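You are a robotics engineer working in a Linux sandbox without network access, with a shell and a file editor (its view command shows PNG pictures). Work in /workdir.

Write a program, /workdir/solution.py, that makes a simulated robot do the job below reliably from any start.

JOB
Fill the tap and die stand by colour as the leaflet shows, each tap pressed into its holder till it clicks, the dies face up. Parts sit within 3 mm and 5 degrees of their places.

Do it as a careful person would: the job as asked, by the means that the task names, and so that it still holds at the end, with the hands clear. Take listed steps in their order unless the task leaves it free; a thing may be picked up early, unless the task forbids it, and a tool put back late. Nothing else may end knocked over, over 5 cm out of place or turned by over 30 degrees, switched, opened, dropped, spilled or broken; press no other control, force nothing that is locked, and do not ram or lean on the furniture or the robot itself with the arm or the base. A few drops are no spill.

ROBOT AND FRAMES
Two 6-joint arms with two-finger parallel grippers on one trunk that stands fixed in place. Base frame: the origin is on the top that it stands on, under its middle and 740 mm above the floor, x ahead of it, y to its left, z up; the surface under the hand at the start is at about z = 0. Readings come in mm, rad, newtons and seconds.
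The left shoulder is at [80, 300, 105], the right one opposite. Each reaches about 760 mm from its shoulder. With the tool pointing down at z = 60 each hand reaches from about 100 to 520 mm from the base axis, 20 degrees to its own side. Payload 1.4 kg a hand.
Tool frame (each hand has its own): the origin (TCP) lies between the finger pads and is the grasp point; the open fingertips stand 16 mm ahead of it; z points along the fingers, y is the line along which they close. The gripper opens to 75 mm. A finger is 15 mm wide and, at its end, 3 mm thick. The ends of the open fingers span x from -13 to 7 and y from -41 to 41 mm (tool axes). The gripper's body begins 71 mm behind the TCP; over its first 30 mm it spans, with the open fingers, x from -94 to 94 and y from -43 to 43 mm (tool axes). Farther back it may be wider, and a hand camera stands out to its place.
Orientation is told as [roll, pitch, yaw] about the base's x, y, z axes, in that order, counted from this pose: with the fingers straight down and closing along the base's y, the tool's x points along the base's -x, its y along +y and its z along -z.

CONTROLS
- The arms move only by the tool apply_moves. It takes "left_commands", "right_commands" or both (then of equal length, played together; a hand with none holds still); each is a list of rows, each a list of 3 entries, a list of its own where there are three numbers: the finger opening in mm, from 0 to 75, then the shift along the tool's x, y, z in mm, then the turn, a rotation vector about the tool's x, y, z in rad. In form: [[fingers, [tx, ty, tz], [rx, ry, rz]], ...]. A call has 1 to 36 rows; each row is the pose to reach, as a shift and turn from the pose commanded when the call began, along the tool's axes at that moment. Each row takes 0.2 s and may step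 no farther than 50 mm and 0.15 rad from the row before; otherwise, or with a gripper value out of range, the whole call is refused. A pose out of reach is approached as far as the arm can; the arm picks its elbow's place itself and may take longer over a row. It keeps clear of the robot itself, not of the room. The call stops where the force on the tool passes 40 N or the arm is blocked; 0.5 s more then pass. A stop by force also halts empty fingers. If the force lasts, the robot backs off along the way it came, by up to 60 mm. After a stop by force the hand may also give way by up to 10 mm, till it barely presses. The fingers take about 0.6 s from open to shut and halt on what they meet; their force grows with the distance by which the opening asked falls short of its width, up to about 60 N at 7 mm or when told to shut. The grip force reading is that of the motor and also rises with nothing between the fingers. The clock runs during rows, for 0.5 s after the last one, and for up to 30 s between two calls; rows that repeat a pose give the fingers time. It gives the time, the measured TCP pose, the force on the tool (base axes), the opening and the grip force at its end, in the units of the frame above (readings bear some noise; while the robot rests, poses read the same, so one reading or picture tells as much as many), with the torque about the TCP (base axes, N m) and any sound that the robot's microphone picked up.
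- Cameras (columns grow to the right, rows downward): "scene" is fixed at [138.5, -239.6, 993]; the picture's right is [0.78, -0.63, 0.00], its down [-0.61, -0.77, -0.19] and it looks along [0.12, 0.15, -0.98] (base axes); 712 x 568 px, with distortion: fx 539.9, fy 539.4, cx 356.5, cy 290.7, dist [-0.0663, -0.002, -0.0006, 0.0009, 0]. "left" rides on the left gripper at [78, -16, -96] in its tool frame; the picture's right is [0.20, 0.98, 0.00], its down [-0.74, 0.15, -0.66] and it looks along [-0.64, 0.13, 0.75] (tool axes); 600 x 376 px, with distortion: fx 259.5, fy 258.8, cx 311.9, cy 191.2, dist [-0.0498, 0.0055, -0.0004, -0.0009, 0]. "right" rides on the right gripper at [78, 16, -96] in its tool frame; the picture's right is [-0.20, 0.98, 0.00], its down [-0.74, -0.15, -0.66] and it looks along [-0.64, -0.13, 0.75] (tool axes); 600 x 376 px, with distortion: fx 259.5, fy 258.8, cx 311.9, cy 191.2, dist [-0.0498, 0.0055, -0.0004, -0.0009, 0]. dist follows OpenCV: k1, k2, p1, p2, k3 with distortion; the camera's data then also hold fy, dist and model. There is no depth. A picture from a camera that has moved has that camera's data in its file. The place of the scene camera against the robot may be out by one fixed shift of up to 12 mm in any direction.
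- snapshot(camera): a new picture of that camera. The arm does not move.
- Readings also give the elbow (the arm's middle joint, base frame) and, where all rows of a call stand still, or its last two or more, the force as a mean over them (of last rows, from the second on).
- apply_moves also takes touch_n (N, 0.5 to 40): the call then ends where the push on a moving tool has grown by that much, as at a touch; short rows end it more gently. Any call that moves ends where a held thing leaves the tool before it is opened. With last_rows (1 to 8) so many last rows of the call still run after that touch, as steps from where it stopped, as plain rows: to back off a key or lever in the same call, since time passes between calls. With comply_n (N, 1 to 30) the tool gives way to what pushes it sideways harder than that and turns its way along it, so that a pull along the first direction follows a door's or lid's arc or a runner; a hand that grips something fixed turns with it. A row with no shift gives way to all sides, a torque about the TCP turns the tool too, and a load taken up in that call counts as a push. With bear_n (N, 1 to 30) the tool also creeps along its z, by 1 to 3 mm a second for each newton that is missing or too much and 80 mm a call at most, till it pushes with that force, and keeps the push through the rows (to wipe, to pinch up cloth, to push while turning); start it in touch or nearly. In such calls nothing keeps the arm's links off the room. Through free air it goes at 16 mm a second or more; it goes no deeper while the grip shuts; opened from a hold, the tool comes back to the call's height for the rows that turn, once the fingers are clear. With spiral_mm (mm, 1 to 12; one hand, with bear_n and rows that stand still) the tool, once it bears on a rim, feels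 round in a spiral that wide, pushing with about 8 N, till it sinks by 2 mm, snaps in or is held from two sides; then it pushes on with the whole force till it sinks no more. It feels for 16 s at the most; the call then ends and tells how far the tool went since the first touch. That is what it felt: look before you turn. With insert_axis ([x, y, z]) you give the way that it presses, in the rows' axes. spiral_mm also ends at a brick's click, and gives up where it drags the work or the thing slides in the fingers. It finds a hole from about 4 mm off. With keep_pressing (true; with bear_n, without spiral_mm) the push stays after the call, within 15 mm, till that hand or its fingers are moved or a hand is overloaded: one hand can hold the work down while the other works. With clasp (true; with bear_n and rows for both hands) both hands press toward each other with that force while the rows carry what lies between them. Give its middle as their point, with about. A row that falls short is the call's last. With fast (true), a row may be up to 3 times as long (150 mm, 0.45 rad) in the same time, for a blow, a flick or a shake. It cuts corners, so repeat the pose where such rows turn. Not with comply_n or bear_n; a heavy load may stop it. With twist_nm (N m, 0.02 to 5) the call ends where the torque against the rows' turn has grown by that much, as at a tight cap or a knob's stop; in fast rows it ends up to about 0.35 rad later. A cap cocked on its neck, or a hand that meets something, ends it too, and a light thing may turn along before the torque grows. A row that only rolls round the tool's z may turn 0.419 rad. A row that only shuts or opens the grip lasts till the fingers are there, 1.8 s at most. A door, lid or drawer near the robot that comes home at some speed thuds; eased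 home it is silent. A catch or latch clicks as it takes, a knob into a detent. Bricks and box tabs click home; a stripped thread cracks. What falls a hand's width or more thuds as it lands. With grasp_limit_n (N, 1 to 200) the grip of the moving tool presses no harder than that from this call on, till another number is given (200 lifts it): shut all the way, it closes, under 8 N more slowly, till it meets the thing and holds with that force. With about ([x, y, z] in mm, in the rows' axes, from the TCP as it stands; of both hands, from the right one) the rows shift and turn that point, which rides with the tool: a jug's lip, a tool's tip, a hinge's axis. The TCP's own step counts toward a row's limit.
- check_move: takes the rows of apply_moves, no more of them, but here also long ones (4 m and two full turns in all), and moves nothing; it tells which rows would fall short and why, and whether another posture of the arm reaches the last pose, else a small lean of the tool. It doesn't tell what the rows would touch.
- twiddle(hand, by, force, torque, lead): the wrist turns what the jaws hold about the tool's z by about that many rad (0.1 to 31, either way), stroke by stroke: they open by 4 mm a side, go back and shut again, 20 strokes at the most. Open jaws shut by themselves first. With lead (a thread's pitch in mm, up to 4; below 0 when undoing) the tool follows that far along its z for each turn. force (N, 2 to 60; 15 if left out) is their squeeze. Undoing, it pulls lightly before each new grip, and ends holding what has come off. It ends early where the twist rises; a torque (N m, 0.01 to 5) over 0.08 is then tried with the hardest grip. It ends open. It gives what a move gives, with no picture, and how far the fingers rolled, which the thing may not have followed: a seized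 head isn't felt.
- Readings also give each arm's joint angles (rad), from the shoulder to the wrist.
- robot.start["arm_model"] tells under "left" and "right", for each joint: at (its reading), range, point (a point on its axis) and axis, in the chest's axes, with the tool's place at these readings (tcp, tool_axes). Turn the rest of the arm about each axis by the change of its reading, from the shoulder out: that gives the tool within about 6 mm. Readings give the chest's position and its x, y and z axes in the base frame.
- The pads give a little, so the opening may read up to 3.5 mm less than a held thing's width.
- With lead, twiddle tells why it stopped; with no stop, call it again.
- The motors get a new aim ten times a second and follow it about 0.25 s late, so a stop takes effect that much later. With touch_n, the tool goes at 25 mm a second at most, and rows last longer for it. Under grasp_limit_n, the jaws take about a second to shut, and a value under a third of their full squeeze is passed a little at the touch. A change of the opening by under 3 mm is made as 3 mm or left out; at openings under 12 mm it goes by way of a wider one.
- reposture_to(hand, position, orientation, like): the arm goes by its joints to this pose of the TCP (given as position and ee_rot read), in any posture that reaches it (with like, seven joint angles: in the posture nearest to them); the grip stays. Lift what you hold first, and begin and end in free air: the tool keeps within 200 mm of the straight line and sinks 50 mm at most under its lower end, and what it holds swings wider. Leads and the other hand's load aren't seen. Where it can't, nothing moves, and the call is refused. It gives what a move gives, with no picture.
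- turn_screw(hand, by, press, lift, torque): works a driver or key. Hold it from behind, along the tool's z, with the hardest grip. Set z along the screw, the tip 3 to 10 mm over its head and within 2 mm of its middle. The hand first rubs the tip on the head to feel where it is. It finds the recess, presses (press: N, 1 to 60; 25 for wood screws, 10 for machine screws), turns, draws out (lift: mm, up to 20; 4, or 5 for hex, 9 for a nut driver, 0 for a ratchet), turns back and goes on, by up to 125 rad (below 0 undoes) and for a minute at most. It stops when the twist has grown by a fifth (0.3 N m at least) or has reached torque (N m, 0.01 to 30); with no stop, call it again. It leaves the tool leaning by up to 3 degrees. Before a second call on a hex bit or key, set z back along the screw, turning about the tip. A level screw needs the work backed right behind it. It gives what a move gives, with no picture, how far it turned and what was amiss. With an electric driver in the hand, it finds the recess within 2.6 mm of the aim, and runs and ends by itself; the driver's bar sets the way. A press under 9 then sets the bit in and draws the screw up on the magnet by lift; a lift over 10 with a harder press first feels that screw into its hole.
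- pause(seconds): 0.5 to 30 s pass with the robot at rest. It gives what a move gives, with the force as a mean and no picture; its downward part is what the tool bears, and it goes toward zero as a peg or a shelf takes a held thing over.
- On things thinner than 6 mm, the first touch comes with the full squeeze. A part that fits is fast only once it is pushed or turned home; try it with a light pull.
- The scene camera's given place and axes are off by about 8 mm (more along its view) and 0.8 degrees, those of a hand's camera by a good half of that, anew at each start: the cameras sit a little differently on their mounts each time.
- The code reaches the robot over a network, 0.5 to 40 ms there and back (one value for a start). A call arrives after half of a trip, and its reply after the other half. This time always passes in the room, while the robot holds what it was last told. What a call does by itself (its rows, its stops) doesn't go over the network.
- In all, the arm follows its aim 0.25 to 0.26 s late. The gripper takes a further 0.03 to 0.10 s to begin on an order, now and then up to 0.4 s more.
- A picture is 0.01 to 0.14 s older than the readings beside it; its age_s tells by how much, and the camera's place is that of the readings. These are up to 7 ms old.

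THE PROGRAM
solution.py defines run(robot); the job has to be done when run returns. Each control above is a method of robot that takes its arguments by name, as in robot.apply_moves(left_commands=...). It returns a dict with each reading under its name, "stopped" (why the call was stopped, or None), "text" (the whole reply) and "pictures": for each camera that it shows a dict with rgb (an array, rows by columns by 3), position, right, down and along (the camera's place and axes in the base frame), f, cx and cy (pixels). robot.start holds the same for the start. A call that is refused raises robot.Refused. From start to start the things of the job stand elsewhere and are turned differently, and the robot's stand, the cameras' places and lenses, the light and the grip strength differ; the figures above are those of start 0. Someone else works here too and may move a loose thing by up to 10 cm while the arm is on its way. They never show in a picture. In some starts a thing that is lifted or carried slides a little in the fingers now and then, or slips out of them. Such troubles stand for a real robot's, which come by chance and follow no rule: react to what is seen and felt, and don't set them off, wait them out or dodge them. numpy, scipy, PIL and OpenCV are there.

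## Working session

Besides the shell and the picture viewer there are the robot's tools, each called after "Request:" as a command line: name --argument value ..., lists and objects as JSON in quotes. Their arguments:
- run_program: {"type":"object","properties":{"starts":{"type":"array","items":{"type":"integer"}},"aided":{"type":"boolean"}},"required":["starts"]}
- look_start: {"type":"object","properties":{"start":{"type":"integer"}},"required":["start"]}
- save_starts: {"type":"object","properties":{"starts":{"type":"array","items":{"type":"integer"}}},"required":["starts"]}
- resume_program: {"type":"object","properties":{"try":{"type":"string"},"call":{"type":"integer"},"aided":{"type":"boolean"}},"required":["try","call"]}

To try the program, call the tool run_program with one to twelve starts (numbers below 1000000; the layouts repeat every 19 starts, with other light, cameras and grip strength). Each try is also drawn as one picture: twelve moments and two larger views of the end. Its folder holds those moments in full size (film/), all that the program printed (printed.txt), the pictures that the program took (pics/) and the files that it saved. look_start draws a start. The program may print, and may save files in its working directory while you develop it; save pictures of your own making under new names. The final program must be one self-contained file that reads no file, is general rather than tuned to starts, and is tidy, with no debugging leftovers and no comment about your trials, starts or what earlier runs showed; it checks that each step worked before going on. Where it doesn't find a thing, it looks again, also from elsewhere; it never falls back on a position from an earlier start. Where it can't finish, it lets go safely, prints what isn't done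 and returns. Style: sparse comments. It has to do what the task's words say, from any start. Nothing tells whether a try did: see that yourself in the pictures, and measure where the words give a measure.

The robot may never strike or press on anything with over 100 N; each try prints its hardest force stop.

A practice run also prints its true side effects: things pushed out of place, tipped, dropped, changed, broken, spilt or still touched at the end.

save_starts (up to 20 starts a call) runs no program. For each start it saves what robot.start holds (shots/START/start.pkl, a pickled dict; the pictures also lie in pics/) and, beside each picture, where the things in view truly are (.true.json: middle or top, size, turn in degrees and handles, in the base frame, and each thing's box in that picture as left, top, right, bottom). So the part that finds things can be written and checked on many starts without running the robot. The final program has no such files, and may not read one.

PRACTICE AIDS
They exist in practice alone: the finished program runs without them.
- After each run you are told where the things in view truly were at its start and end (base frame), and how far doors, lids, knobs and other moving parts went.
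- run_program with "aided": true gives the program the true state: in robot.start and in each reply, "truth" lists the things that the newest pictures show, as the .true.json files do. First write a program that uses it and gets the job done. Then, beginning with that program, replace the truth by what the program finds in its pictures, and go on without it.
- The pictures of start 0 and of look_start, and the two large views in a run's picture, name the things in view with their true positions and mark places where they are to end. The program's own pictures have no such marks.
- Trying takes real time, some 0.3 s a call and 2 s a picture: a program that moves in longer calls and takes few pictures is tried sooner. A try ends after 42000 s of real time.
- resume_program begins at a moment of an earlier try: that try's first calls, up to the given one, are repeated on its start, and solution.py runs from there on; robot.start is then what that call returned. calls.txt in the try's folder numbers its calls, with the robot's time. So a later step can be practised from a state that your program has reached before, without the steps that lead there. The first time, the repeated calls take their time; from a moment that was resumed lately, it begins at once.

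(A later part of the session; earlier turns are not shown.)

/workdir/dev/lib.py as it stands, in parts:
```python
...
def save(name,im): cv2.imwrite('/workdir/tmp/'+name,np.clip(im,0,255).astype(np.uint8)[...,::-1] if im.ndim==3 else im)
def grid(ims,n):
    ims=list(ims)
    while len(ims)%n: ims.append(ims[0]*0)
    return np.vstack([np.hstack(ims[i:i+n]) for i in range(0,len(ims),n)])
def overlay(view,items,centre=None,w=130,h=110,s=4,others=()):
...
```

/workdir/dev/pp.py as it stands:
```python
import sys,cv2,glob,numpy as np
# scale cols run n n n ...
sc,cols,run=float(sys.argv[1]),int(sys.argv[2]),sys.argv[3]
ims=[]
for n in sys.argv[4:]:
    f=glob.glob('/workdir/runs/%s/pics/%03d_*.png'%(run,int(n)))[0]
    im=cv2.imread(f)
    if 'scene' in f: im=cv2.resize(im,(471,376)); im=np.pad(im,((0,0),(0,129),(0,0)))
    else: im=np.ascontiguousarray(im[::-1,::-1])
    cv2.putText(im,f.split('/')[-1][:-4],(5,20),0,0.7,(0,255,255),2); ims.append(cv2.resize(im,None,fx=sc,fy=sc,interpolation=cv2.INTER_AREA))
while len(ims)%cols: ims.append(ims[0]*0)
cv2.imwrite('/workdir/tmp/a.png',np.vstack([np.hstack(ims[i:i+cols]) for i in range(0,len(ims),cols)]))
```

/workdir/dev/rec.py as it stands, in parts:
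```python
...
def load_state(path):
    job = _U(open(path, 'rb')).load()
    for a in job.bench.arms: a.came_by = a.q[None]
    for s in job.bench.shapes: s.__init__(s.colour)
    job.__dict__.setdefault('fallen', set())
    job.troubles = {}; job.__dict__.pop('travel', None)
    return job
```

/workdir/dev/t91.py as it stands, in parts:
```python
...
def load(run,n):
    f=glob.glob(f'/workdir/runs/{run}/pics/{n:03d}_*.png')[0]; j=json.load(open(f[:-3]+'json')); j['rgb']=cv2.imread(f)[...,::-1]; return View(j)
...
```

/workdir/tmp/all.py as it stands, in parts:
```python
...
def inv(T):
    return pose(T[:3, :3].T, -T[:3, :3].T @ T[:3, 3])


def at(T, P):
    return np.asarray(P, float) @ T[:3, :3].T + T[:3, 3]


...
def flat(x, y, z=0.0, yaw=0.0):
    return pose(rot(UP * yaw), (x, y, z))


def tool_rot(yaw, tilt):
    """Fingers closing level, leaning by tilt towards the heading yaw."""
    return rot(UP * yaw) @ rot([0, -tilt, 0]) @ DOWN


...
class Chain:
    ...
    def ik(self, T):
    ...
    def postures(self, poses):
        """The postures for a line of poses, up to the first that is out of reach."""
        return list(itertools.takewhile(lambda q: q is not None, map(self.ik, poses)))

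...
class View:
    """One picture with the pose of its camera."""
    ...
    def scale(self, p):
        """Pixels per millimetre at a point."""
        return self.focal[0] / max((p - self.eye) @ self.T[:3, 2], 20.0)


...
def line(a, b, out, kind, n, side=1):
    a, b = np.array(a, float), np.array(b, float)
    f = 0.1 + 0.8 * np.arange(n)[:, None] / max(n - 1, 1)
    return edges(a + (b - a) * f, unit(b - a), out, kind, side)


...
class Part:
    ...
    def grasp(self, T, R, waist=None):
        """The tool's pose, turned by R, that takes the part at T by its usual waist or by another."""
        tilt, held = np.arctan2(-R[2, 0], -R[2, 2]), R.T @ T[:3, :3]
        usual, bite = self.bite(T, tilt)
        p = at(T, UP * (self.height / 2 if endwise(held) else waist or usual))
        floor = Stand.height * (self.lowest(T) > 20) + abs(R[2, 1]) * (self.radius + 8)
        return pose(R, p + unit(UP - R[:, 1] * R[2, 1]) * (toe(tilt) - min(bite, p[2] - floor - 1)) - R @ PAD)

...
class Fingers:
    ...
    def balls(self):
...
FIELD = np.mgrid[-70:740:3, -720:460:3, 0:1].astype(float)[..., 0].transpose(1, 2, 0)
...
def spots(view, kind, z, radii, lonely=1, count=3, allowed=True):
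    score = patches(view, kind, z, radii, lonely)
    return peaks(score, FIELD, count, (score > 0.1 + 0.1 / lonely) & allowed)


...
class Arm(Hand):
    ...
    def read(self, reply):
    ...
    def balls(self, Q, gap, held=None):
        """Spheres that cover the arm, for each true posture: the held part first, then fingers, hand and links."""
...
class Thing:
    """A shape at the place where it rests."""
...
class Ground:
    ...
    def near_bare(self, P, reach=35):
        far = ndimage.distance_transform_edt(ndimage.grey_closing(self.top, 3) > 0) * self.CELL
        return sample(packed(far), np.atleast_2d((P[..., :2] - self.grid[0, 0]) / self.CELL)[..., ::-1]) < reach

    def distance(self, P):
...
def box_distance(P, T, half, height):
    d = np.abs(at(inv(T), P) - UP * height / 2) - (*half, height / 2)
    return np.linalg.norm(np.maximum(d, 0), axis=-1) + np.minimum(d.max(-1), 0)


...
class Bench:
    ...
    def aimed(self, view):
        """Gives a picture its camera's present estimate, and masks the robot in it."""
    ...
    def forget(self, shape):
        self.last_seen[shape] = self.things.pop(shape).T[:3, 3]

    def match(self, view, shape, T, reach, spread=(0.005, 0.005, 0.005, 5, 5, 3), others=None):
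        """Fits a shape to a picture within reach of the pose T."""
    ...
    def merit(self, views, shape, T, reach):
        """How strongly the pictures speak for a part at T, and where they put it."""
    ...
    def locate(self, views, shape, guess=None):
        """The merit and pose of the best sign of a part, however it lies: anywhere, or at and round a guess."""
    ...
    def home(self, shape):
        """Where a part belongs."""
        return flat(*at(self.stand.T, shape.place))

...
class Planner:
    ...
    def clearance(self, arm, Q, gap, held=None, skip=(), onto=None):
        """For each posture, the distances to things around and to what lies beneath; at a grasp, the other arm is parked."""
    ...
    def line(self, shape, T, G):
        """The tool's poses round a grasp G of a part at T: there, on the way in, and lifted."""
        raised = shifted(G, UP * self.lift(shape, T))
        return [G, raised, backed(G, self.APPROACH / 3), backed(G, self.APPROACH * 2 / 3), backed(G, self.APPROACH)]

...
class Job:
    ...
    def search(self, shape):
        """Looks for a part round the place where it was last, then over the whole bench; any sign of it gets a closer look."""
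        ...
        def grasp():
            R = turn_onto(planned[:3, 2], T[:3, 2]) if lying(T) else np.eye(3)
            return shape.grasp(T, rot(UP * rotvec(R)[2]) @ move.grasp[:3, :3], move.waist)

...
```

View /workdir/tmp/a.png

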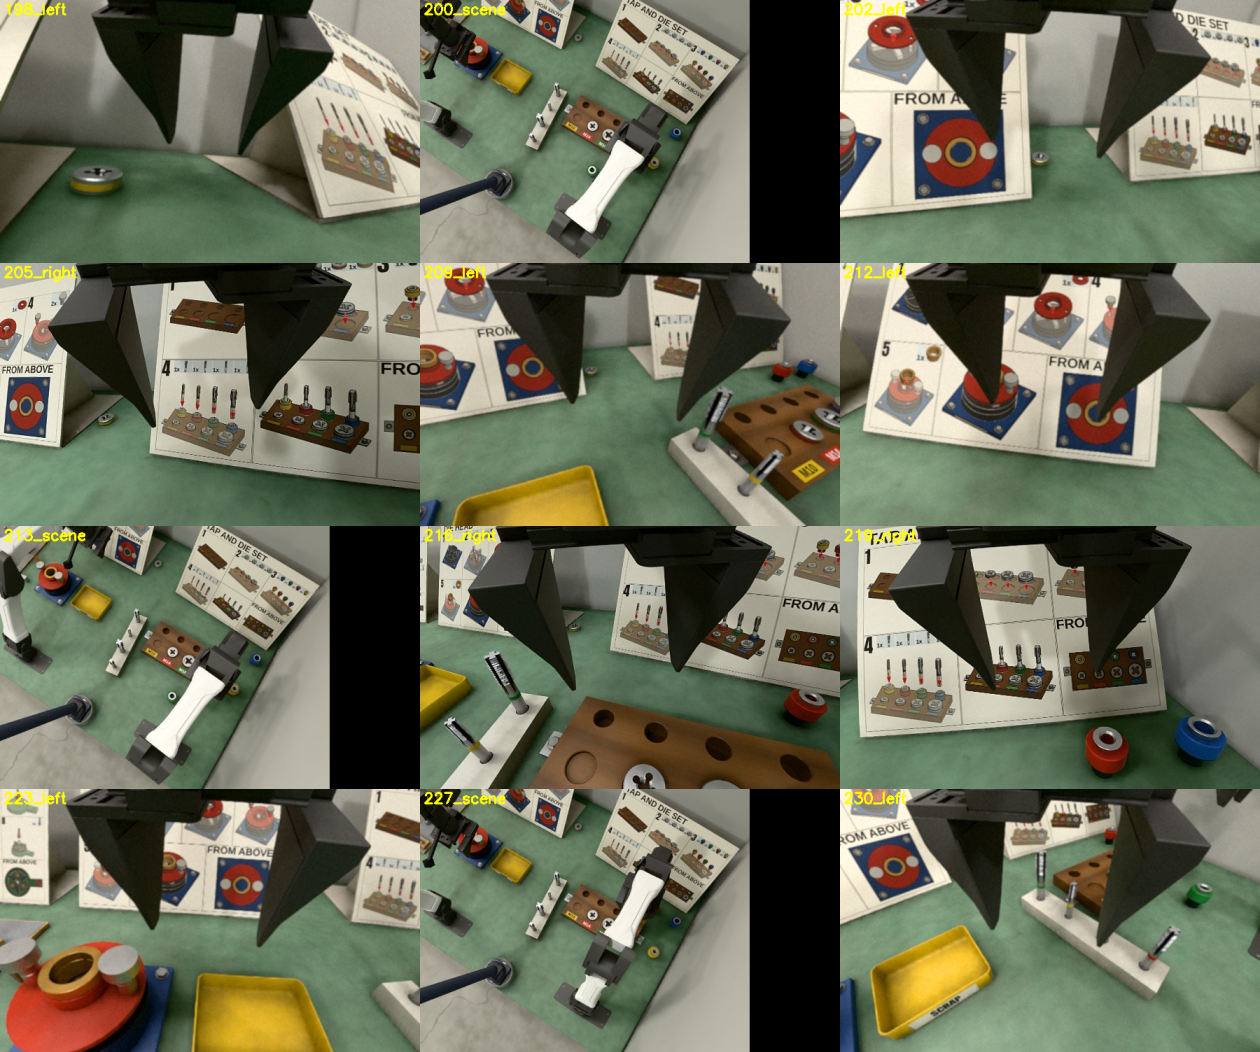

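Request:
save_starts --starts '[600,601,602,603,604,605,606,607,608,609,610,611,612,613,614,615,616,617,618,619]'

```text
shots/600: start.pkl, pics/000_scene.true.json, pics/000_right.true.json, pics/000_left.true.json
shots/601: start.pkl, pics/000_scene.true.json, pics/000_right.true.json, pics/000_left.true.json
shots/602: start.pkl, pics/000_scene.true.json, pics/000_right.true.json, pics/000_left.true.json
shots/603: start.pkl, pics/000_scene.true.json, pics/000_right.true.json, pics/000_left.true.json
shots/604: start.pkl, pics/000_scene.true.json, pics/000_right.true.json, pics/000_left.true.json
shots/605: start.pkl, pics/000_scene.true.json, pics/000_right.true.json, pics/000_left.true.json
shots/606: start.pkl, pics/000_scene.true.json, pics/000_right.true.json, pics/000_left.true.json
shots/607: start.pkl, pics/000_scene.true.json, pics/000_right.true.json, pics/000_left.true.json
shots/608: start.pkl, pics/000_scene.true.json, pics/000_right.true.json, pics/000_left.true.json
shots/609: start.pkl, pics/000_scene.true.json, pics/000_right.true.json, pics/000_left.true.json
shots/610: start.pkl, pics/000_scene.true.json, pics/000_right.true.json, pics/000_left.true.json
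shots/611: start.pkl, pics/000_scene.true.json, pics/000_right.true.json, pics/000_left.true.json
shots/612: start.pkl, pics/000_scene.true.json, pics/000_right.true.json, pics/000_left.true.json
shots/613: start.pkl, pics/000_scene.true.json, pics/000_right.true.json, pics/000_left.true.json
shots/614: start.pkl, pics/000_scene.true.json, pics/000_right.true.json, pics/000_left.true.json
shots/615: start.pkl, pics/000_scene.true.json, pics/000_right.true.json, pics/000_left.true.json
shots/616: start.pkl, pics/000_scene.true.json, pics/000_right.true.json, pics/000_left.true.json
shots/617: start.pkl, pics/000_scene.true.json, pics/000_right.true.json, pics/000_left.true.json
shots/618: start.pkl, pics/000_scene.true.json, pics/000_right.true.json, pics/000_left.true.json
shots/619: start.pkl, pics/000_scene.true.json, pics/000_right.true.json, pics/000_left.true.json
```

```bash
cd /workdir; ls shots | tr '\n' ' '; ls shots/600 shots/600/pics; python3 -c "
import json;d=json.load(open('shots/600/pics/000_scene.true.json'));print(json.dumps(d)[:1500])"; du -sh shots runs; df -h /workdir | tail -1
```

```text
0 1 10 11 12 13 14 15 16 17 18 19 2 20 21 22 23 24 25 26 27 28 29 3 30 31 32 33 34 35 36 37 4 5 6 600 601 602 603 604 605 606 607 608 609 610 611 612 613 614 615 616 617 618 619 7 8 9 shots/600:
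pics
start.pkl

shots/600/pics:
000_left.json
000_left.png
000_left.true.json
000_right.json
000_right.png
000_right.true.json
000_scene.json
000_scene.png
000_scene.true.json
{"time_s": 0.0, "things": [{"name": "yellow tap holder", "centre": [254.0, -361.0, 23.0], "size": [38.0, 38.0, 46.0], "yaw": -48.0, "tilt": 0, "foot_top_z": [0.0, 46.0], "box": [419, 234, 443, 265]}, {"name": "yellow banded die", "centre": [582.0, 79.0, 6.0], "size": [30.0, 30.0, 11.0], "yaw": -24.0, "tilt": 0, "foot_top_z": [0.0, 11.0], "box": [77, 353, 100, 374]}, {"name": "red tap holder", "centre": [480.0, -307.0, 23.0], "size": [38.0, 38.0, 46.0], "yaw": -113.0, "tilt": 0, "foot_top_z": [0.0, 46.0], "box": [282, 206, 306, 237]}, {"name": "red banded die", "centre": [302.0, 73.0, 7.0], "size": [38.0, 38.0, 14.0], "yaw": -90.0, "tilt": 0, "foot_top_z": [0.0, 14.0], "box": [235, 431, 266, 462]}, {"name": "green tap holder", "centre": [343.0, -440.0, 23.0], "size": [38.0, 38.0, 46.0], "yaw": -101.0, "tilt": 0, "foot_top_z": [0.0, 46.0], "box": [393, 190, 416, 219]}, {"name": "green banded die", "centre": [491.0, 96.0, 9.0], "size": [45.0, 45.0, 18.0], "yaw": -64.0, "tilt": 0, "foot_top_z": [0.0, 18.0]}, {"name": "blue tap holder", "centre": [488.0, -433.0, 23.0], "size": [38.0, 38.0, 46.0], "yaw": 98.0, "tilt": 0, "foot_top_z": [0.0, 46.0], "box": [319, 168, 337, 195]}, {"name": "blue banded die", "centre": [155.0, 47.0, 11.0], "size": [55.0, 55.0, 22.0], "yaw": 101.0, "tilt": 0, "foot_top_z": [0.0, 22.0], "box": [337, 457, 383, 505]}, {"name": "yellow ringed tap", "centre": [402.0, 6.0, 49.0], "size": [10.0, 10.0, 88.0], "yaw": -90.0, "tilt": 0, "foot_top_z": [5.0, 93.0], "
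212M	shots
17G	runs
/dev/vda        252G   22G   60G  27% /
```

```bash
cd /workdir && python3 - <<'E'
import json,glob,numpy as np
for lay in range(19):
    T={}
    for d in glob.glob('shots/*'):
        if int(d.split('/')[1])%19==lay:
            for f in glob.glob(d+'/pics/*.true.json'):
                for t in json.load(open(f))['things']: T[t['name']]=t
    L=[(t['name'][:8],t['centre'],t['size'],t['yaw']) for n,t in T.items() if 'leaflet' in n and ('tap set' in n or 'die head' in n)]
    far=[(n[:12],t['centre'][:2]) for n,t in T.items() if ('banded' in n or 'tap holder' in n) and t['centre'][0]>500]
    print(lay,L,far)
E
```

```text
0 [] [('yellow bande', [612.0, 63.0]), ('red tap hold', [514.0, -192.0]), ('blue tap hol', [508.0, -326.0])]
1 [] []
2 [] []
3 [] [('yellow bande', [512.0, 96.0])]
4 [] [('red tap hold', [584.0, -370.0])]
5 [] [('red tap hold', [534.0, -350.0])]
6 [] [('yellow bande', [563.0, -126.0])]
7 [('die head', [566.0, 378.0, 133.0], [420.0, 193.0, 265.0], -90.0), ('tap set ', [566.0, -183.0, 133.0], [420.0, 193.0, 265.0], -89.0)] []
8 [] []
9 [] []
10 [] [('yellow bande', [526.0, -21.0]), ('red tap hold', [585.0, -405.0])]
11 [] [('yellow bande', [582.0, 79.0])]
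12 [] [('yellow bande', [528.0, -105.0])]
13 [] [('yellow bande', [526.0, 75.0])]
14 [] [('red tap hold', [513.0, -453.0])]
15 [] []
16 [] [('red tap hold', [561.0, -396.0])]
17 [] [('yellow bande', [663.0, 6.0]), ('green banded', [540.0, 35.0])]
18 [] [('yellow bande', [569.0, 30.0]), ('red tap hold', [526.0, -246.0])]
```

```bash
cd /workdir && export OMP_NUM_THREADS=1 OPENBLAS_NUM_THREADS=1 && cat > dev/t102.py <<'E'
exec(open('/workdir/dev/lib.py').read())
run=sys.argv[1]
job=load_state(sorted(glob.glob(f'/workdir/runs/{run}/state_*.pkl'))[0]); b=job.bench; pl=job.planner
s=b.shapes[0]; T=b.things[s].T
for o in b.shapes[1:4]: b.things[o]=Thing(o,b.home(o))
arm=b.arms[1]
d=T[:2,3]-arm.chain.base; h=np.arctan2(d[1],d[0])
for tilt in (36,44,48):
  for yaw in (12,24,30,36):
    G=s.grasp(T,tool_rot(h+np.radians(yaw),np.radians(tilt))); line=pl.line(s,T,G); P=np.array(arm.chain.postures(line))
    C,r=arm.balls(P,48); g=b.ground.distance(C)-r; rk=box_distance(C,b.rack,b.RACK_HALF,b.RACK_HEIGHT)-r
    i,j=np.unravel_index(g.argmin(),g.shape)
    print(tilt,yaw,'ground',g.min().round(1),'line',i,'ball',j,at(inv(line[i]),C[i,j]).round(),r[j],C[i,j].round(),'rack',rk.min().round(1),'all',np.array(pl.clearance(arm,P,48,None,[s],'table')).min(1))
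x0=int((540+60)/5); y0=int((0+780)/5)
print('   ',b.ground.grid[0,y0:y0+30,1].astype(int))
for i in range(x0+24,x0,-1): print(int(b.ground.grid[i,0,0]),b.ground.top[i,y0:y0+30].astype(int))
E
python3 dev/t102.py 054_start467; python3 - <<'E'
import cv2
im=cv2.imread('/workdir/runs/053_start473/pics/198_left.png')[::-1,::-1]
im2=cv2.imread('/workdir/runs/053_start473/pics/205_right.png')[::-1,::-1]
import numpy as np
cv2.imwrite('/workdir/tmp/a.png',np.hstack([im,im2]))
E
```

```text
36 12 ground -6.6 line 0 ball 44 [-44.  37. -60.] 13.0 [579. 116.  95.] rack 42.8 all [-6.6  18.75]
36 24 ground -9.1 line 0 ball 40 [-82.  37. -60.] 13.0 [602. 116. 117.] rack 18.9 all [-9.12 18.75]
36 30 ground -9.1 line 0 ball 40 [-82.  37. -60.] 13.0 [598. 118. 117.] rack 10.5 all [-9.13 18.75]
36 36 ground -10.4 line 0 ball 40 [-82.  37. -60.] 13.0 [594. 120. 117.] rack 7.4 all [-10.42  18.75]
44 12 ground -5.9 line 0 ball 42 [-63.  37. -60.] 13.0 [581. 116. 106.] rack 38.1 all [-5.93 14.91]
44 24 ground -5.4 line 0 ball 40 [-82.  37. -60.] 13.0 [587. 116. 119.] rack 8.8 all [-5.35 14.91]
44 30 ground -4.3 line 0 ball 40 [-82.  37. -60.] 13.0 [583. 116. 119.] rack -4.8 all [-4.82 14.91]
44 36 ground -2.5 line 0 ball 40 [-82.  37. -60.] 13.0 [579. 117. 119.] rack -12.1 all [-12.09  14.91]
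48 12 ground -5.6 line 0 ball 42 [-63.  37. -60.] 13.0 [575. 117. 105.] rack 37.9 all [-5.61  4.91]
48 24 ground -1.7 line 0 ball 40 [-82.  37. -60.] 13.0 [579. 116. 120.] rack 7.8 all [-1.69  4.91]
48 30 ground -1.0 line 0 ball 40 [-82.  37. -60.] 13.0 [576. 115. 120.] rack -7.2 all [-7.16  4.91]
48 36 ground 0.1 line 0 ball 40 [-82.  37. -60.] 13.0 [572. 115. 120.] rack -21.7 all [-21.75   4.91]
    [  0   5  10  15  20  25  30  35  40  45  50  55  60  65  70  75  80  85  90  95 100 105 110 115 120 125 130 135 140 145]
660 [400 400 400 400 400   0   0   0   0   0   0   0   0   0   0   0   0   0   0   0   0   0   0   0  50 400 400 400 400 400]
655 [400 400 400 400 400   0   0   0   0   0   0   0   0   0   0   0   0   0   0   0   0   0   0   0  50 400 400 400 400 400]
650 [400 400 400 400 400   0   0   0   0   0   0   0   0   0   0   0   0   0   0   0   0   0   0   0 400 400 400 400 400 400]
645 [400 400 400 400 400   0   0   0   0   0   0   0   0   0   0   0   0   0   0   0   0   0   0   0 400 400 400 400 400 400]
640 [400 400 400 400 400   0   0   0   0   0   0   0   0   0   0   0   0   0   0   0   0   0   0   0 400 400 400 400 400 400]
635 [400 400 400 400 400   0   0   0   0   0   0   0   0   0   0   0   0   0   0   0   0   0   0   0 400 400 400 400 400 400]
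630 [400 400 400 400 400 400   0   0   0   0   0   0   0   0   0   0   0   0   0   0   0   0   0   0 400 400 400 400 400 400]
625 [400 400 400 400 400 400   0   0   0   0   0   0   0   0   0   0   0   0   0   0   0   0   0   0 400 400 400 400 400 400]
620 [400 400 400 400 400 400   0   0   0   0   0   0   0   0   0   0   0   0   0   0   0   0   0   0 140 400 400 400 400 400]
615 [400 400 400 400 400 400   0   0   0   0   0   0   0   0   0   0   0   0   0   0   0   0   0   0 140 400 400 400 400 400]
610 [400 400 400 400 400 400   0   0   0   0   0   0   0   0   0   0   0   0   0   0   0   0   0   0 120 400 400 400 400 400]
605 [400 400 400 400 400  50   0   0   0   0   0   0   0   0   0   0   0   0   0   0   0   0   0   0 120 400 400 400 400 400]
600 [400 400 400 400 400  40   0   0   0   0   0   0   0   0   0   0   0   0   0   0   0   0   0   0 100 140 400 400 400 400]
595 [400 400 400 400  50  40   0   0   0   0   0   0   0   0   0   0   0   0   0   0   0   0   0   0 100 130 400 400 400 400]
590 [400 400  60  50  40  30   0   0   0   0   0   0   0   0   0   0   0   0   0   0   0   0   0   0  90 130 400 400 400 400]
585 [400 400  60  40  30   0   0   0   0   0   0   0   0   0   0   0   0   0   0   0   0   0   0   0  80 110 400 400 400 400]
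580 [  0   0   0   0   0   0   0   0   0   0   0   0   0   0   0   0   0   0   0   0   0   0   0   0   0 110 140 400 400 400]
575 [  0   0   0   0   0   0   0   0   0   0   0   0   0   0   0   0   0   0   0   0   0   0   0   0  50 100 130 400 400 400]
570 [  0   0   0   0   0   0   0   0   0   0   0   0   0   0   0   0   0   0   0   0   0   0   0   0  40  60 120 400 400 400]
565 [0 0 0 0 0 0 0 0 0 0 0 0 0 0 0 0 0 0 0 0 0 0 0 0 0 0 0 0 0 0]
560 [0 0 0 0 0 0 0 0 0 0 0 0 0 0 0 0 0 0 0 0 0 0 0 0 0 0 0 0 0 0]
555 [0 0 0 0 0 0 0 0 0 0 0 0 0 0 0 0 0 0 0 0 0 0 0 0 0 0 0 0 0 0]
550 [0 0 0 0 0 0 0 0 0 0 0 0 0 0 0 0 0 0 0 0 0 0 0 0 0 0 0 0 0 0]
545 [0 0 0 0 0 0 0 0 0 0 0 0 0 0 0 0 0 0 0 0 0 0 0 0 0 0 0 0 0 0]
```

```bash
cd /workdir && cat runs/053_start473/pics/202_left.json | head -c 900; echo; grep -n "class View" -A62 src/b_vision.py; sed -n '/^def patches/,$p' src/b_vision.py | head -60; cat dev/ed.py; cat dev/pics.py
```

```text
{"position": [400.5, 150.1, 190.5], "right": [0.2094, 0.9735, -0.0919], "down": [0.4125, -0.0027, 0.9109], "along": [0.8866, -0.2286, -0.4022], "f": 259.5, "cx": 311.9, "cy": 191.2, "fy": 258.8, "dist": [-0.0498, 0.0055, -0.0004, -0.0009, 0], "model": "radial", "age_s": 0.031}
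43:class View:
44-    """One picture with the pose of its camera."""
45-
46-    def __init__(self, picture):
47-        rgb = cv2.GaussianBlur(np.asarray(picture["rgb"], np.float32), (0, 0), 0.7)
48-        self.rgb, self.maps = packed(rgb), colour_maps(rgb)
49-        self.size = np.array(self.rgb.shape[1::-1])
50-        self.focal = np.array([picture["f"], picture.get("fy", picture["f"])], float)
51-        self.centre = np.array([picture["cx"], picture["cy"]], float)
52-        self.dist = np.array(picture.get("dist", np.zeros(5)), float)
53-        axes = np.array([picture["right"], picture["down"], picture["along"]], float).T
54-        self.T = pose(Rotation.from_matrix(axes).as_matrix(), picture["position"])
55-        self.open = np.ones(self.rgb.shape[:2], np.uint8)
56-        self.source, self.state = None, None
57-
58-    @property
59-    def eye(self):
60-        return self.T[:3, 3]
61-
62-    def project(self, P, T=None):
63-        T = self.T if T is None else T
64-        X = (np.asarray(P, float) - T[:3, 3]) @ T[:3, :3]
65-        z = np.maximum(X[..., 2], 1e-3)
66-        x, y = X[..., 0] / z, X[..., 1] / z
67-        r2 = np.minimum(x * x + y * y, 4)
68-        k1, k2, p1, p2, k3 = self.dist
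69-        g = 1 + r2 * (k1 + r2 * (k2 + r2 * k3))
70-        return np.stack([x * g + 2 * p1 * x * y + p2 * (r2 + 2 * x * x),
71-                         y * g + 2 * p2 * x * y + p1 * (r2 + 2 * y * y)], -1) * self.focal + self.centre
72-
73-    def sees(self, uv, border=3):
74-        ok = ((uv >= border) & (uv < self.size - 1 - border)).all(-1)
75-        ij = np.where(ok[..., None], uv, 0).round().astype(int)
76-        return ok & (self.open[ij[..., 1], ij[..., 0]] > 0)
77-
78-    def without(self, hulls):
79-        """The same picture with some convex bodies masked."""
80-        view = copy.copy(self)
81-        view.open = self.open.copy()
82-        for P in hulls:
83-            if ((P - self.eye) @ self.T[:3, 2]).min() > 30:
84-                cv2.fillConvexPoly(view.open, cv2.convexHull(self.project(P).round().astype(np.int32)), 0)
85-        return view
86-
87-    def blobs(self, colour):
88-        """The ray to each patch of paint, scaled to a depth of 1, and the patch's area at that depth."""
89-        paint = (self.maps[colour] > 0.55 * STEPS) & (self.rgb.max(2) > 90 * STEPS * (colour == YELLOW)) & (self.open > 0)
90-        paint = cv2.morphologyEx(paint.astype(np.uint8), cv2.MORPH_CLOSE, np.ones((3, 3), np.uint8))
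91-        stats, centres = cv2.connectedComponentsWithStats(paint)[2:]
92-        xy = cv2.undistortPoints((centres[:, None] - self.centre) / self.focal, np.eye(3), self.dist)[1:, 0]
93-        return zip(np.c_[xy, np.ones(len(xy))] @ self.T[:3, :3].T, stats[1:, cv2.CC_STAT_AREA] / self.focal.prod())
94-
95-    def kind_at(self, kind, uv):
96-        uv = np.clip(uv, 0, self.size - 1.001)
97-        uv[..., 1] += kind * self.size[1]
98-        return sample(self.maps.reshape(-1, self.size[0]), uv)
99-
100-    def scale(self, p):
101-        """Pixels per millimetre at a point."""
102-        return self.focal[0] / max((p - self.eye) @ self.T[:3, 2], 20.0)
103-
104-
105-# ---------------------------------------------------------------- shapes
def patches(view, kind, z, radii, lonely=1):
    """Over the bench at height z, how well the picture shows a patch of one material, of about the given size."""
    P = FIELD + UP * z
    uv, ahead = view.project(P), (P - view.eye) @ view.T[:3, 2]
    seen = view.sees(uv) & (ahead > 0.55 * norm(P - view.eye)) & (view.focal[0] > 0.4 * ahead)
    plan = sample(view.maps[kind], uv) * seen
    return cv2.filter2D(plan, -1, annulus(*radii[:2])) - lonely * cv2.filter2D(plan, -1, annulus(*radii[2:]))


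def peaks(score, places, count, allowed):
    i, j = np.nonzero((score >= cv2.dilate(score, np.ones((9, 9)))) & allowed)
    out = []
    for p in places[i, j][np.argsort(-score[i, j])]:
        if len(out) < count and all(norm(p - o) > 20 for o in out):
            out.append(p)
    return out


def spots(view, kind, z, radii, lonely=1, count=3, allowed=True):
    score = patches(view, kind, z, radii, lonely)
    return peaks(score, FIELD, count, (score > 0.1 + 0.1 / lonely) & allowed)


@functools.cache
def attitudes(step):
    """Turns that lead a part's axis every way, about a step apart."""
    return [rot(UP * yaw) @ rot([0, lean, 0]) for lean in np.linspace(0, np.pi, 2 * int(np.pi / 2 / step) + 1)
            for yaw in np.linspace(0, 2 * np.pi, int(2 * np.pi * np.sin(lean) / step) + 1, endpoint=False)]


def find_stand(view, stand):
    """The stand's best fit in a picture, starting from pairs of its labels."""
    labels = [spots(view, c, stand.height, (0, 8, 32, 45), count=5) for c in range(4)]
    guesses = []
    for a, b in itertools.combinations(range(4), 2):
        for p, q in itertools.product(labels[a], labels[b]):
            if 0.75 < np.linalg.norm(p - q) / (stand.COLUMNS[a] - stand.COLUMNS[b]) < 1.3:
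                T = flat(0, 0, 0, np.arctan2(q[0] - p[0], p[1] - q[1]))
                T = shifted(T, (p + q - at(T, stand.label(a) + stand.label(b))) * (0.5, 0.5, 0))
                uv = view.project(at(T, [(x, y, stand.height) for x in (-30, 0, 20) for y in range(-120, 121, 30)]))
                near = sum(any(np.linalg.norm((at(T, stand.label(c)) - p)[:2]) < 22 for p in labels[c]) for c in range(4))
                guesses.append((near + 4 * (view.kind_at(WOOD, uv) * view.sees(uv)).mean(), T))
    fits = []
    for _, T in sorted(guesses, key=lambda g: -g[0])[:3]:
        T = Fit(view, stand, T, [0.05] * 3 + [15] * 3, reaches=(10, 8, 5)).T
        fits.append(Fit(view, stand, T, [0.05] * 3 + [15] * 3))
    return max(fits, key=lambda f: f.count, default=None)
def sub(f,a,b,n=1):
    s=open(f).read(); assert s.count(a)>=1,(f,a)
    if n==1: assert s.count(a)==1,(f,a,s.count(a))
    open(f,'w').write(s.replace(a,b))
def cut(f,a,b,new):
    s=open(f).read(); i=s.index(a); j=s.index(b,i) if b else len(s)
    open(f,'w').write(s[:i]+new+s[j:])
A,B,C,D,E,F,G=['/workdir/src/'+n+'.py' for n in 'a_geom b_vision c_arm d_space e_bench f_plan g_job'.split()]
exec(open('/workdir/dev/lib.py').read())
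# scale cols run:from:count ...  first hand pictures from a call on
ims=[]; sc=float(sys.argv[1])
for a in sys.argv[3:]:
    run,n,c=a.split(':'); log=pickle.load(open(glob.glob(f'/workdir/runs/{run}/log.pkl')[0],'rb')); n=int(n); c=int(c)
    while c and n<len(log):
        if log[n][0]=='snapshot' and log[n][1]['camera']!='scene':
            k,p=list(log[n][2]['pictures'].items())[0]; c-=1
            im=np.ascontiguousarray(np.array(p['rgb'])[::-1,::-1]); cv2.putText(im,'%s %d %s'%(run[-3:],n,k),(5,20),0,0.7,(255,255,0),2); ims.append(cv2.resize(im,None,fx=sc,fy=sc,interpolation=cv2.INTER_AREA))
        n+=1
save('a.png',grid(ims,int(sys.argv[2])))
```

```bash
cd /workdir && export OMP_NUM_THREADS=1 OPENBLAS_NUM_THREADS=1 && cat > dev/lib9.py <<'E'
exec(open('/workdir/dev/lib.py').read())
def old_view(b,run,n):
    f=glob.glob('/workdir/runs/%s/pics/%03d_*.png'%(run,n))[0]; p=json.load(open(f[:-4]+'.json')); p['rgb']=cv2.imread(f)[...,::-1]
    v=View(p); v.arms=[]; name=f.split('_')[-1][:-4]
    if name=='scene': v.source,v.state,v.gap=b.scene,v.T,None
    else:
        arm=[a for a in b.arms if a.side==name][0]; q=arm.motors.ik(v.T@inv(arm.seat)); v.source,v.state,v.gap=arm,(q,np.zeros(6)),75
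    return b.aimed(v)
E
cat > dev/t103.py <<'E'
exec(open('/workdir/dev/lib9.py').read())
job=load_state(sorted(glob.glob(f'/workdir/runs/054_start473/state_*.pkl'))[0]); b=job.bench; pl=job.planner
s=b.shapes[0]; b.forget(s)
for o in b.shapes[1:4]: b.things[o]=Thing(o,b.home(o))
V={n:old_view(b,'053_start473',n) for n in (198,200,202,205,209,212,213,216)}
V[198].gap=48; b.aimed(V[198])
T=flat(645,92); ims=[]
for n,v in V.items():
    f=b.match(v,s,T,12); print(n,'scale %.2f'%v.scale(T[:3,3]),'support %.2f'%f.support,round(f.count),'shown %.2f'%f.shown,f.T[:3,3],'merit %.2f'%b.merit([v],s,T,8)[0],'spots',[p[:2] for p in spots(v,*s.spot,allowed=b.ground.near_bare(FIELD,35))])
    ims.append(overlay(v,[(s,f.T)],T[:3,3],80,60,4))
for g in ([198],[202],[202,205],[202,205,209],[198,202]):
    m,T=b.locate([V[n] for n in g],s); print(g,round(m,2),T if T is None else T[:3,3],NOTES[-1])
save('a.png',grid(ims,4))
E
python3 dev/t103.py
```

```text
198 scale 2.13 support 0.06 4 shown 1.00 [635.58  98.86  -0.2 ] merit -0.12 spots [array([623.,  87.]), array([668., 123.]), array([563., -45.])]
200 scale 0.52 support 0.78 53 shown 1.00 [644.04  91.3   -0.16] merit 0.17 spots [array([644.,  90.]), array([ 206., -246.]), array([356., -48.])]
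202 scale 0.82 support 0.81 57 shown 1.00 [639.5   84.48  -1.42] merit 0.30 spots [array([635.,  84.]), array([737., -60.]), array([569., -45.])]
205 scale 0.73 support 0.78 56 shown 1.00 [640.05  95.34  -1.18] merit 0.24 spots [array([638.,  93.]), array([563., 144.]), array([ 569., -111.])]
209 scale 0.61 support 0.72 52 shown 1.00 [637.55  86.15   0.11] merit 0.16 spots [array([635.,  87.]), array([560., 174.]), array([ 344., -276.])]
212 scale 0.82 support 0.10 7 shown 1.00 [645.21  97.42   0.94] merit -0.08 spots [array([662., 132.]), array([563., 129.]), array([563., 348.])]
213 scale 0.52 support 0.79 54 shown 1.00 [643.99  91.27  -0.14] merit 0.18 spots [array([644.,  90.]), array([ 206., -246.]), array([356., -48.])]
216 scale 0.54 support 0.84 61 shown 1.00 [639.97  94.21   0.39] merit 0.21 spots [array([638.,  93.]), array([ 527., -369.]), array([476., 201.])]
[198] 0.64 [639.11  89.49   0.  ]    0   locate [(0.64, array([639.,  89.,   6.]), 0), (-0.1, array([592.,  90.,  15.]), 90), (-0.1, array([592.,  90.,  15.]), 90)]
[202] 0.3 [639.6   84.45   0.  ]    0   locate [(0.3, array([640.,  84.,   6.]), 0), (-0.0, array([726., -60.,   6.]), 0)]
[202, 205] 0.55 [639.62  89.06   0.  ]    0   locate [(0.55, array([640.,  89.,   6.]), 0), (-0.07, array([726., -60.,   6.]), 0)]
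[202, 205, 209] 0.7 [639.13  88.38   0.  ]    0   locate [(0.7, array([639.,  88.,   6.]), 0), (-0.12, array([726., -60.,   6.]), 0)]
[198, 202] 0.94 [639.26  87.85   0.  ]    0   locate [(0.94, array([639.,  88.,   6.]), 0), (-0.06, array([597.,  94.,  16.]), 62), (-0.06, array([598.,  94.,  16.]), 118)]
```

View /workdir/tmp/a.png

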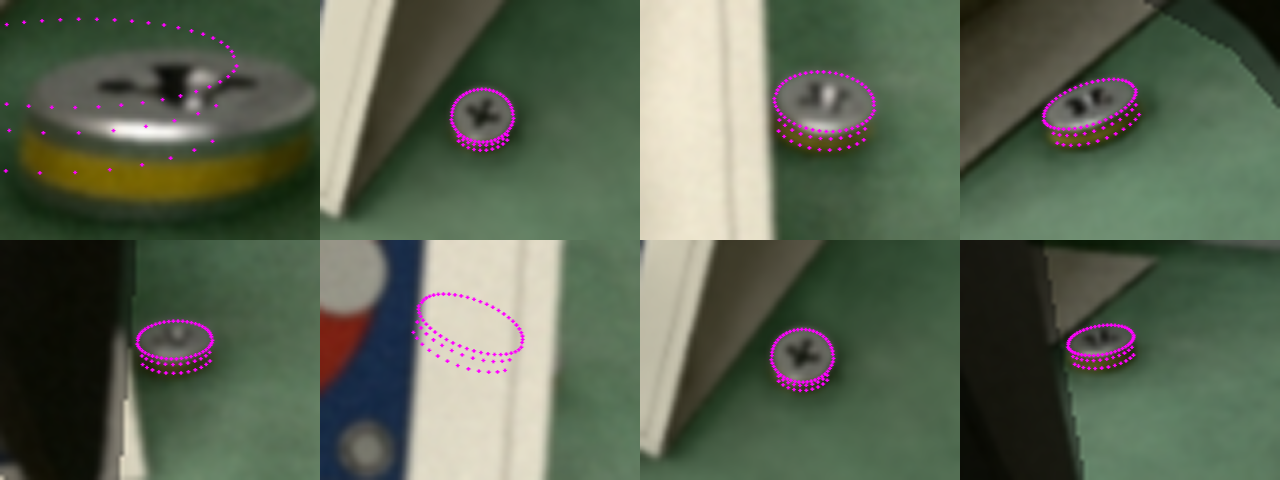

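```bash
cd /workdir && python3 - <<'E'
import cv2,glob,numpy as np,os
fs=sorted(glob.glob('runs/053_start473/pics/*scene.png'),key=lambda f:int(os.path.basename(f).split('_')[0]))
last=None
for f in fs:
    im=cv2.imread(f).astype(int); r=im[80:200,80:200]
    m=(r[...,2]>120)&(r[...,1]>90)&(r[...,0]<0.45*r[...,1])
    y,x=np.nonzero(m); cur=(len(x),round(x.mean(),1) if len(x) else 0,round(y.mean(),1) if len(x) else 0)
    if last is None or abs(cur[1]-last[1])+abs(cur[2]-last[2])>1: print(os.path.basename(f),cur)
    last=cur
E
python3 - <<'E'
import re
for l in open('/workdir/runs/053_start479/calls.txt'):
    if not re.search(r's (apply_moves|snapshot|check_move)$',l.strip()): print(l.strip())
E
cat runs/053_start479/printed.txt | tail -5
```

```text
000_scene.png (1577, np.float64(104.5), np.float64(82.9))
008_scene.png (1478, np.float64(105.7), np.float64(83.4))
016_scene.png (1, np.float64(37.0), np.float64(14.0))
024_scene.png (1432, np.float64(106.2), np.float64(83.4))
213_scene.png (1586, np.float64(104.3), np.float64(82.8))
227_scene.png (1351, np.float64(106.9), np.float64(84.0))
329_scene.png (1581, np.float64(104.4), np.float64(82.9))
342_scene.png (1347, np.float64(106.9), np.float64(84.0))
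841_scene.png (1676, np.float64(105.4), np.float64(82.3))
853_scene.png (1879, np.float64(103.1), np.float64(81.4))
871_scene.png (1681, np.float64(105.4), np.float64(82.2))
975_scene.png (1876, np.float64(103.2), np.float64(81.4))
993_scene.png (1695, np.float64(105.3), np.float64(82.1))
1091_scene.png (1885, np.float64(103.2), np.float64(81.4))
1103_scene.png (1685, np.float64(105.4), np.float64(82.2))
All dies, holders and taps are in place.
```

```bash
cd /workdir && ls runs/053_start473/pics | grep png | sed 's/.png//; s/_left/L/; s/_right/R/; s/_scene/S/' | sort -n | awk '$1+0>434 && $1+0<842' | tr '\n' ' '; python3 dev/pp.py 0.55 4 053_start473 556 558 560 562 567 569 571 573 576 578 $(ls runs/053_start473/pics | grep left.png | sed 's/_.*//' | sort -n | awk '$1>578' | head -6)
```

```text
435S 437R 439R 444R 446R 449R 453R 455R 464R 466R 468R 473R 475R 478R 485R 489R 498R 502R 504R 506R 508R 511R 518R 522R 526R 535R 538R 540R 542R 544R 548R 556R 558R 560R 562R 567L 569L 571L 573L 576L 578L 581L 583L 586L 596R 598R 600R 602R 607L 609L 611L 613L 617R 619R 621R 623R 626R 636R 638R 641R 643R 647R 657R 659R 661R 663R 666R 672R 675R 684R 686R 688R 690R 692R 696R 697L 704R 705L 707R 708L 721R 723R 725R 727R 729R 733R 734L 740R 741L 743R 744L 761R 763R 765R 767R 769R 773R 774L 779R 780L 794R 796R 798R 801R 803R 807R 808L 815R 816L 819R 820L 834R 836R 838R 841S 
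```

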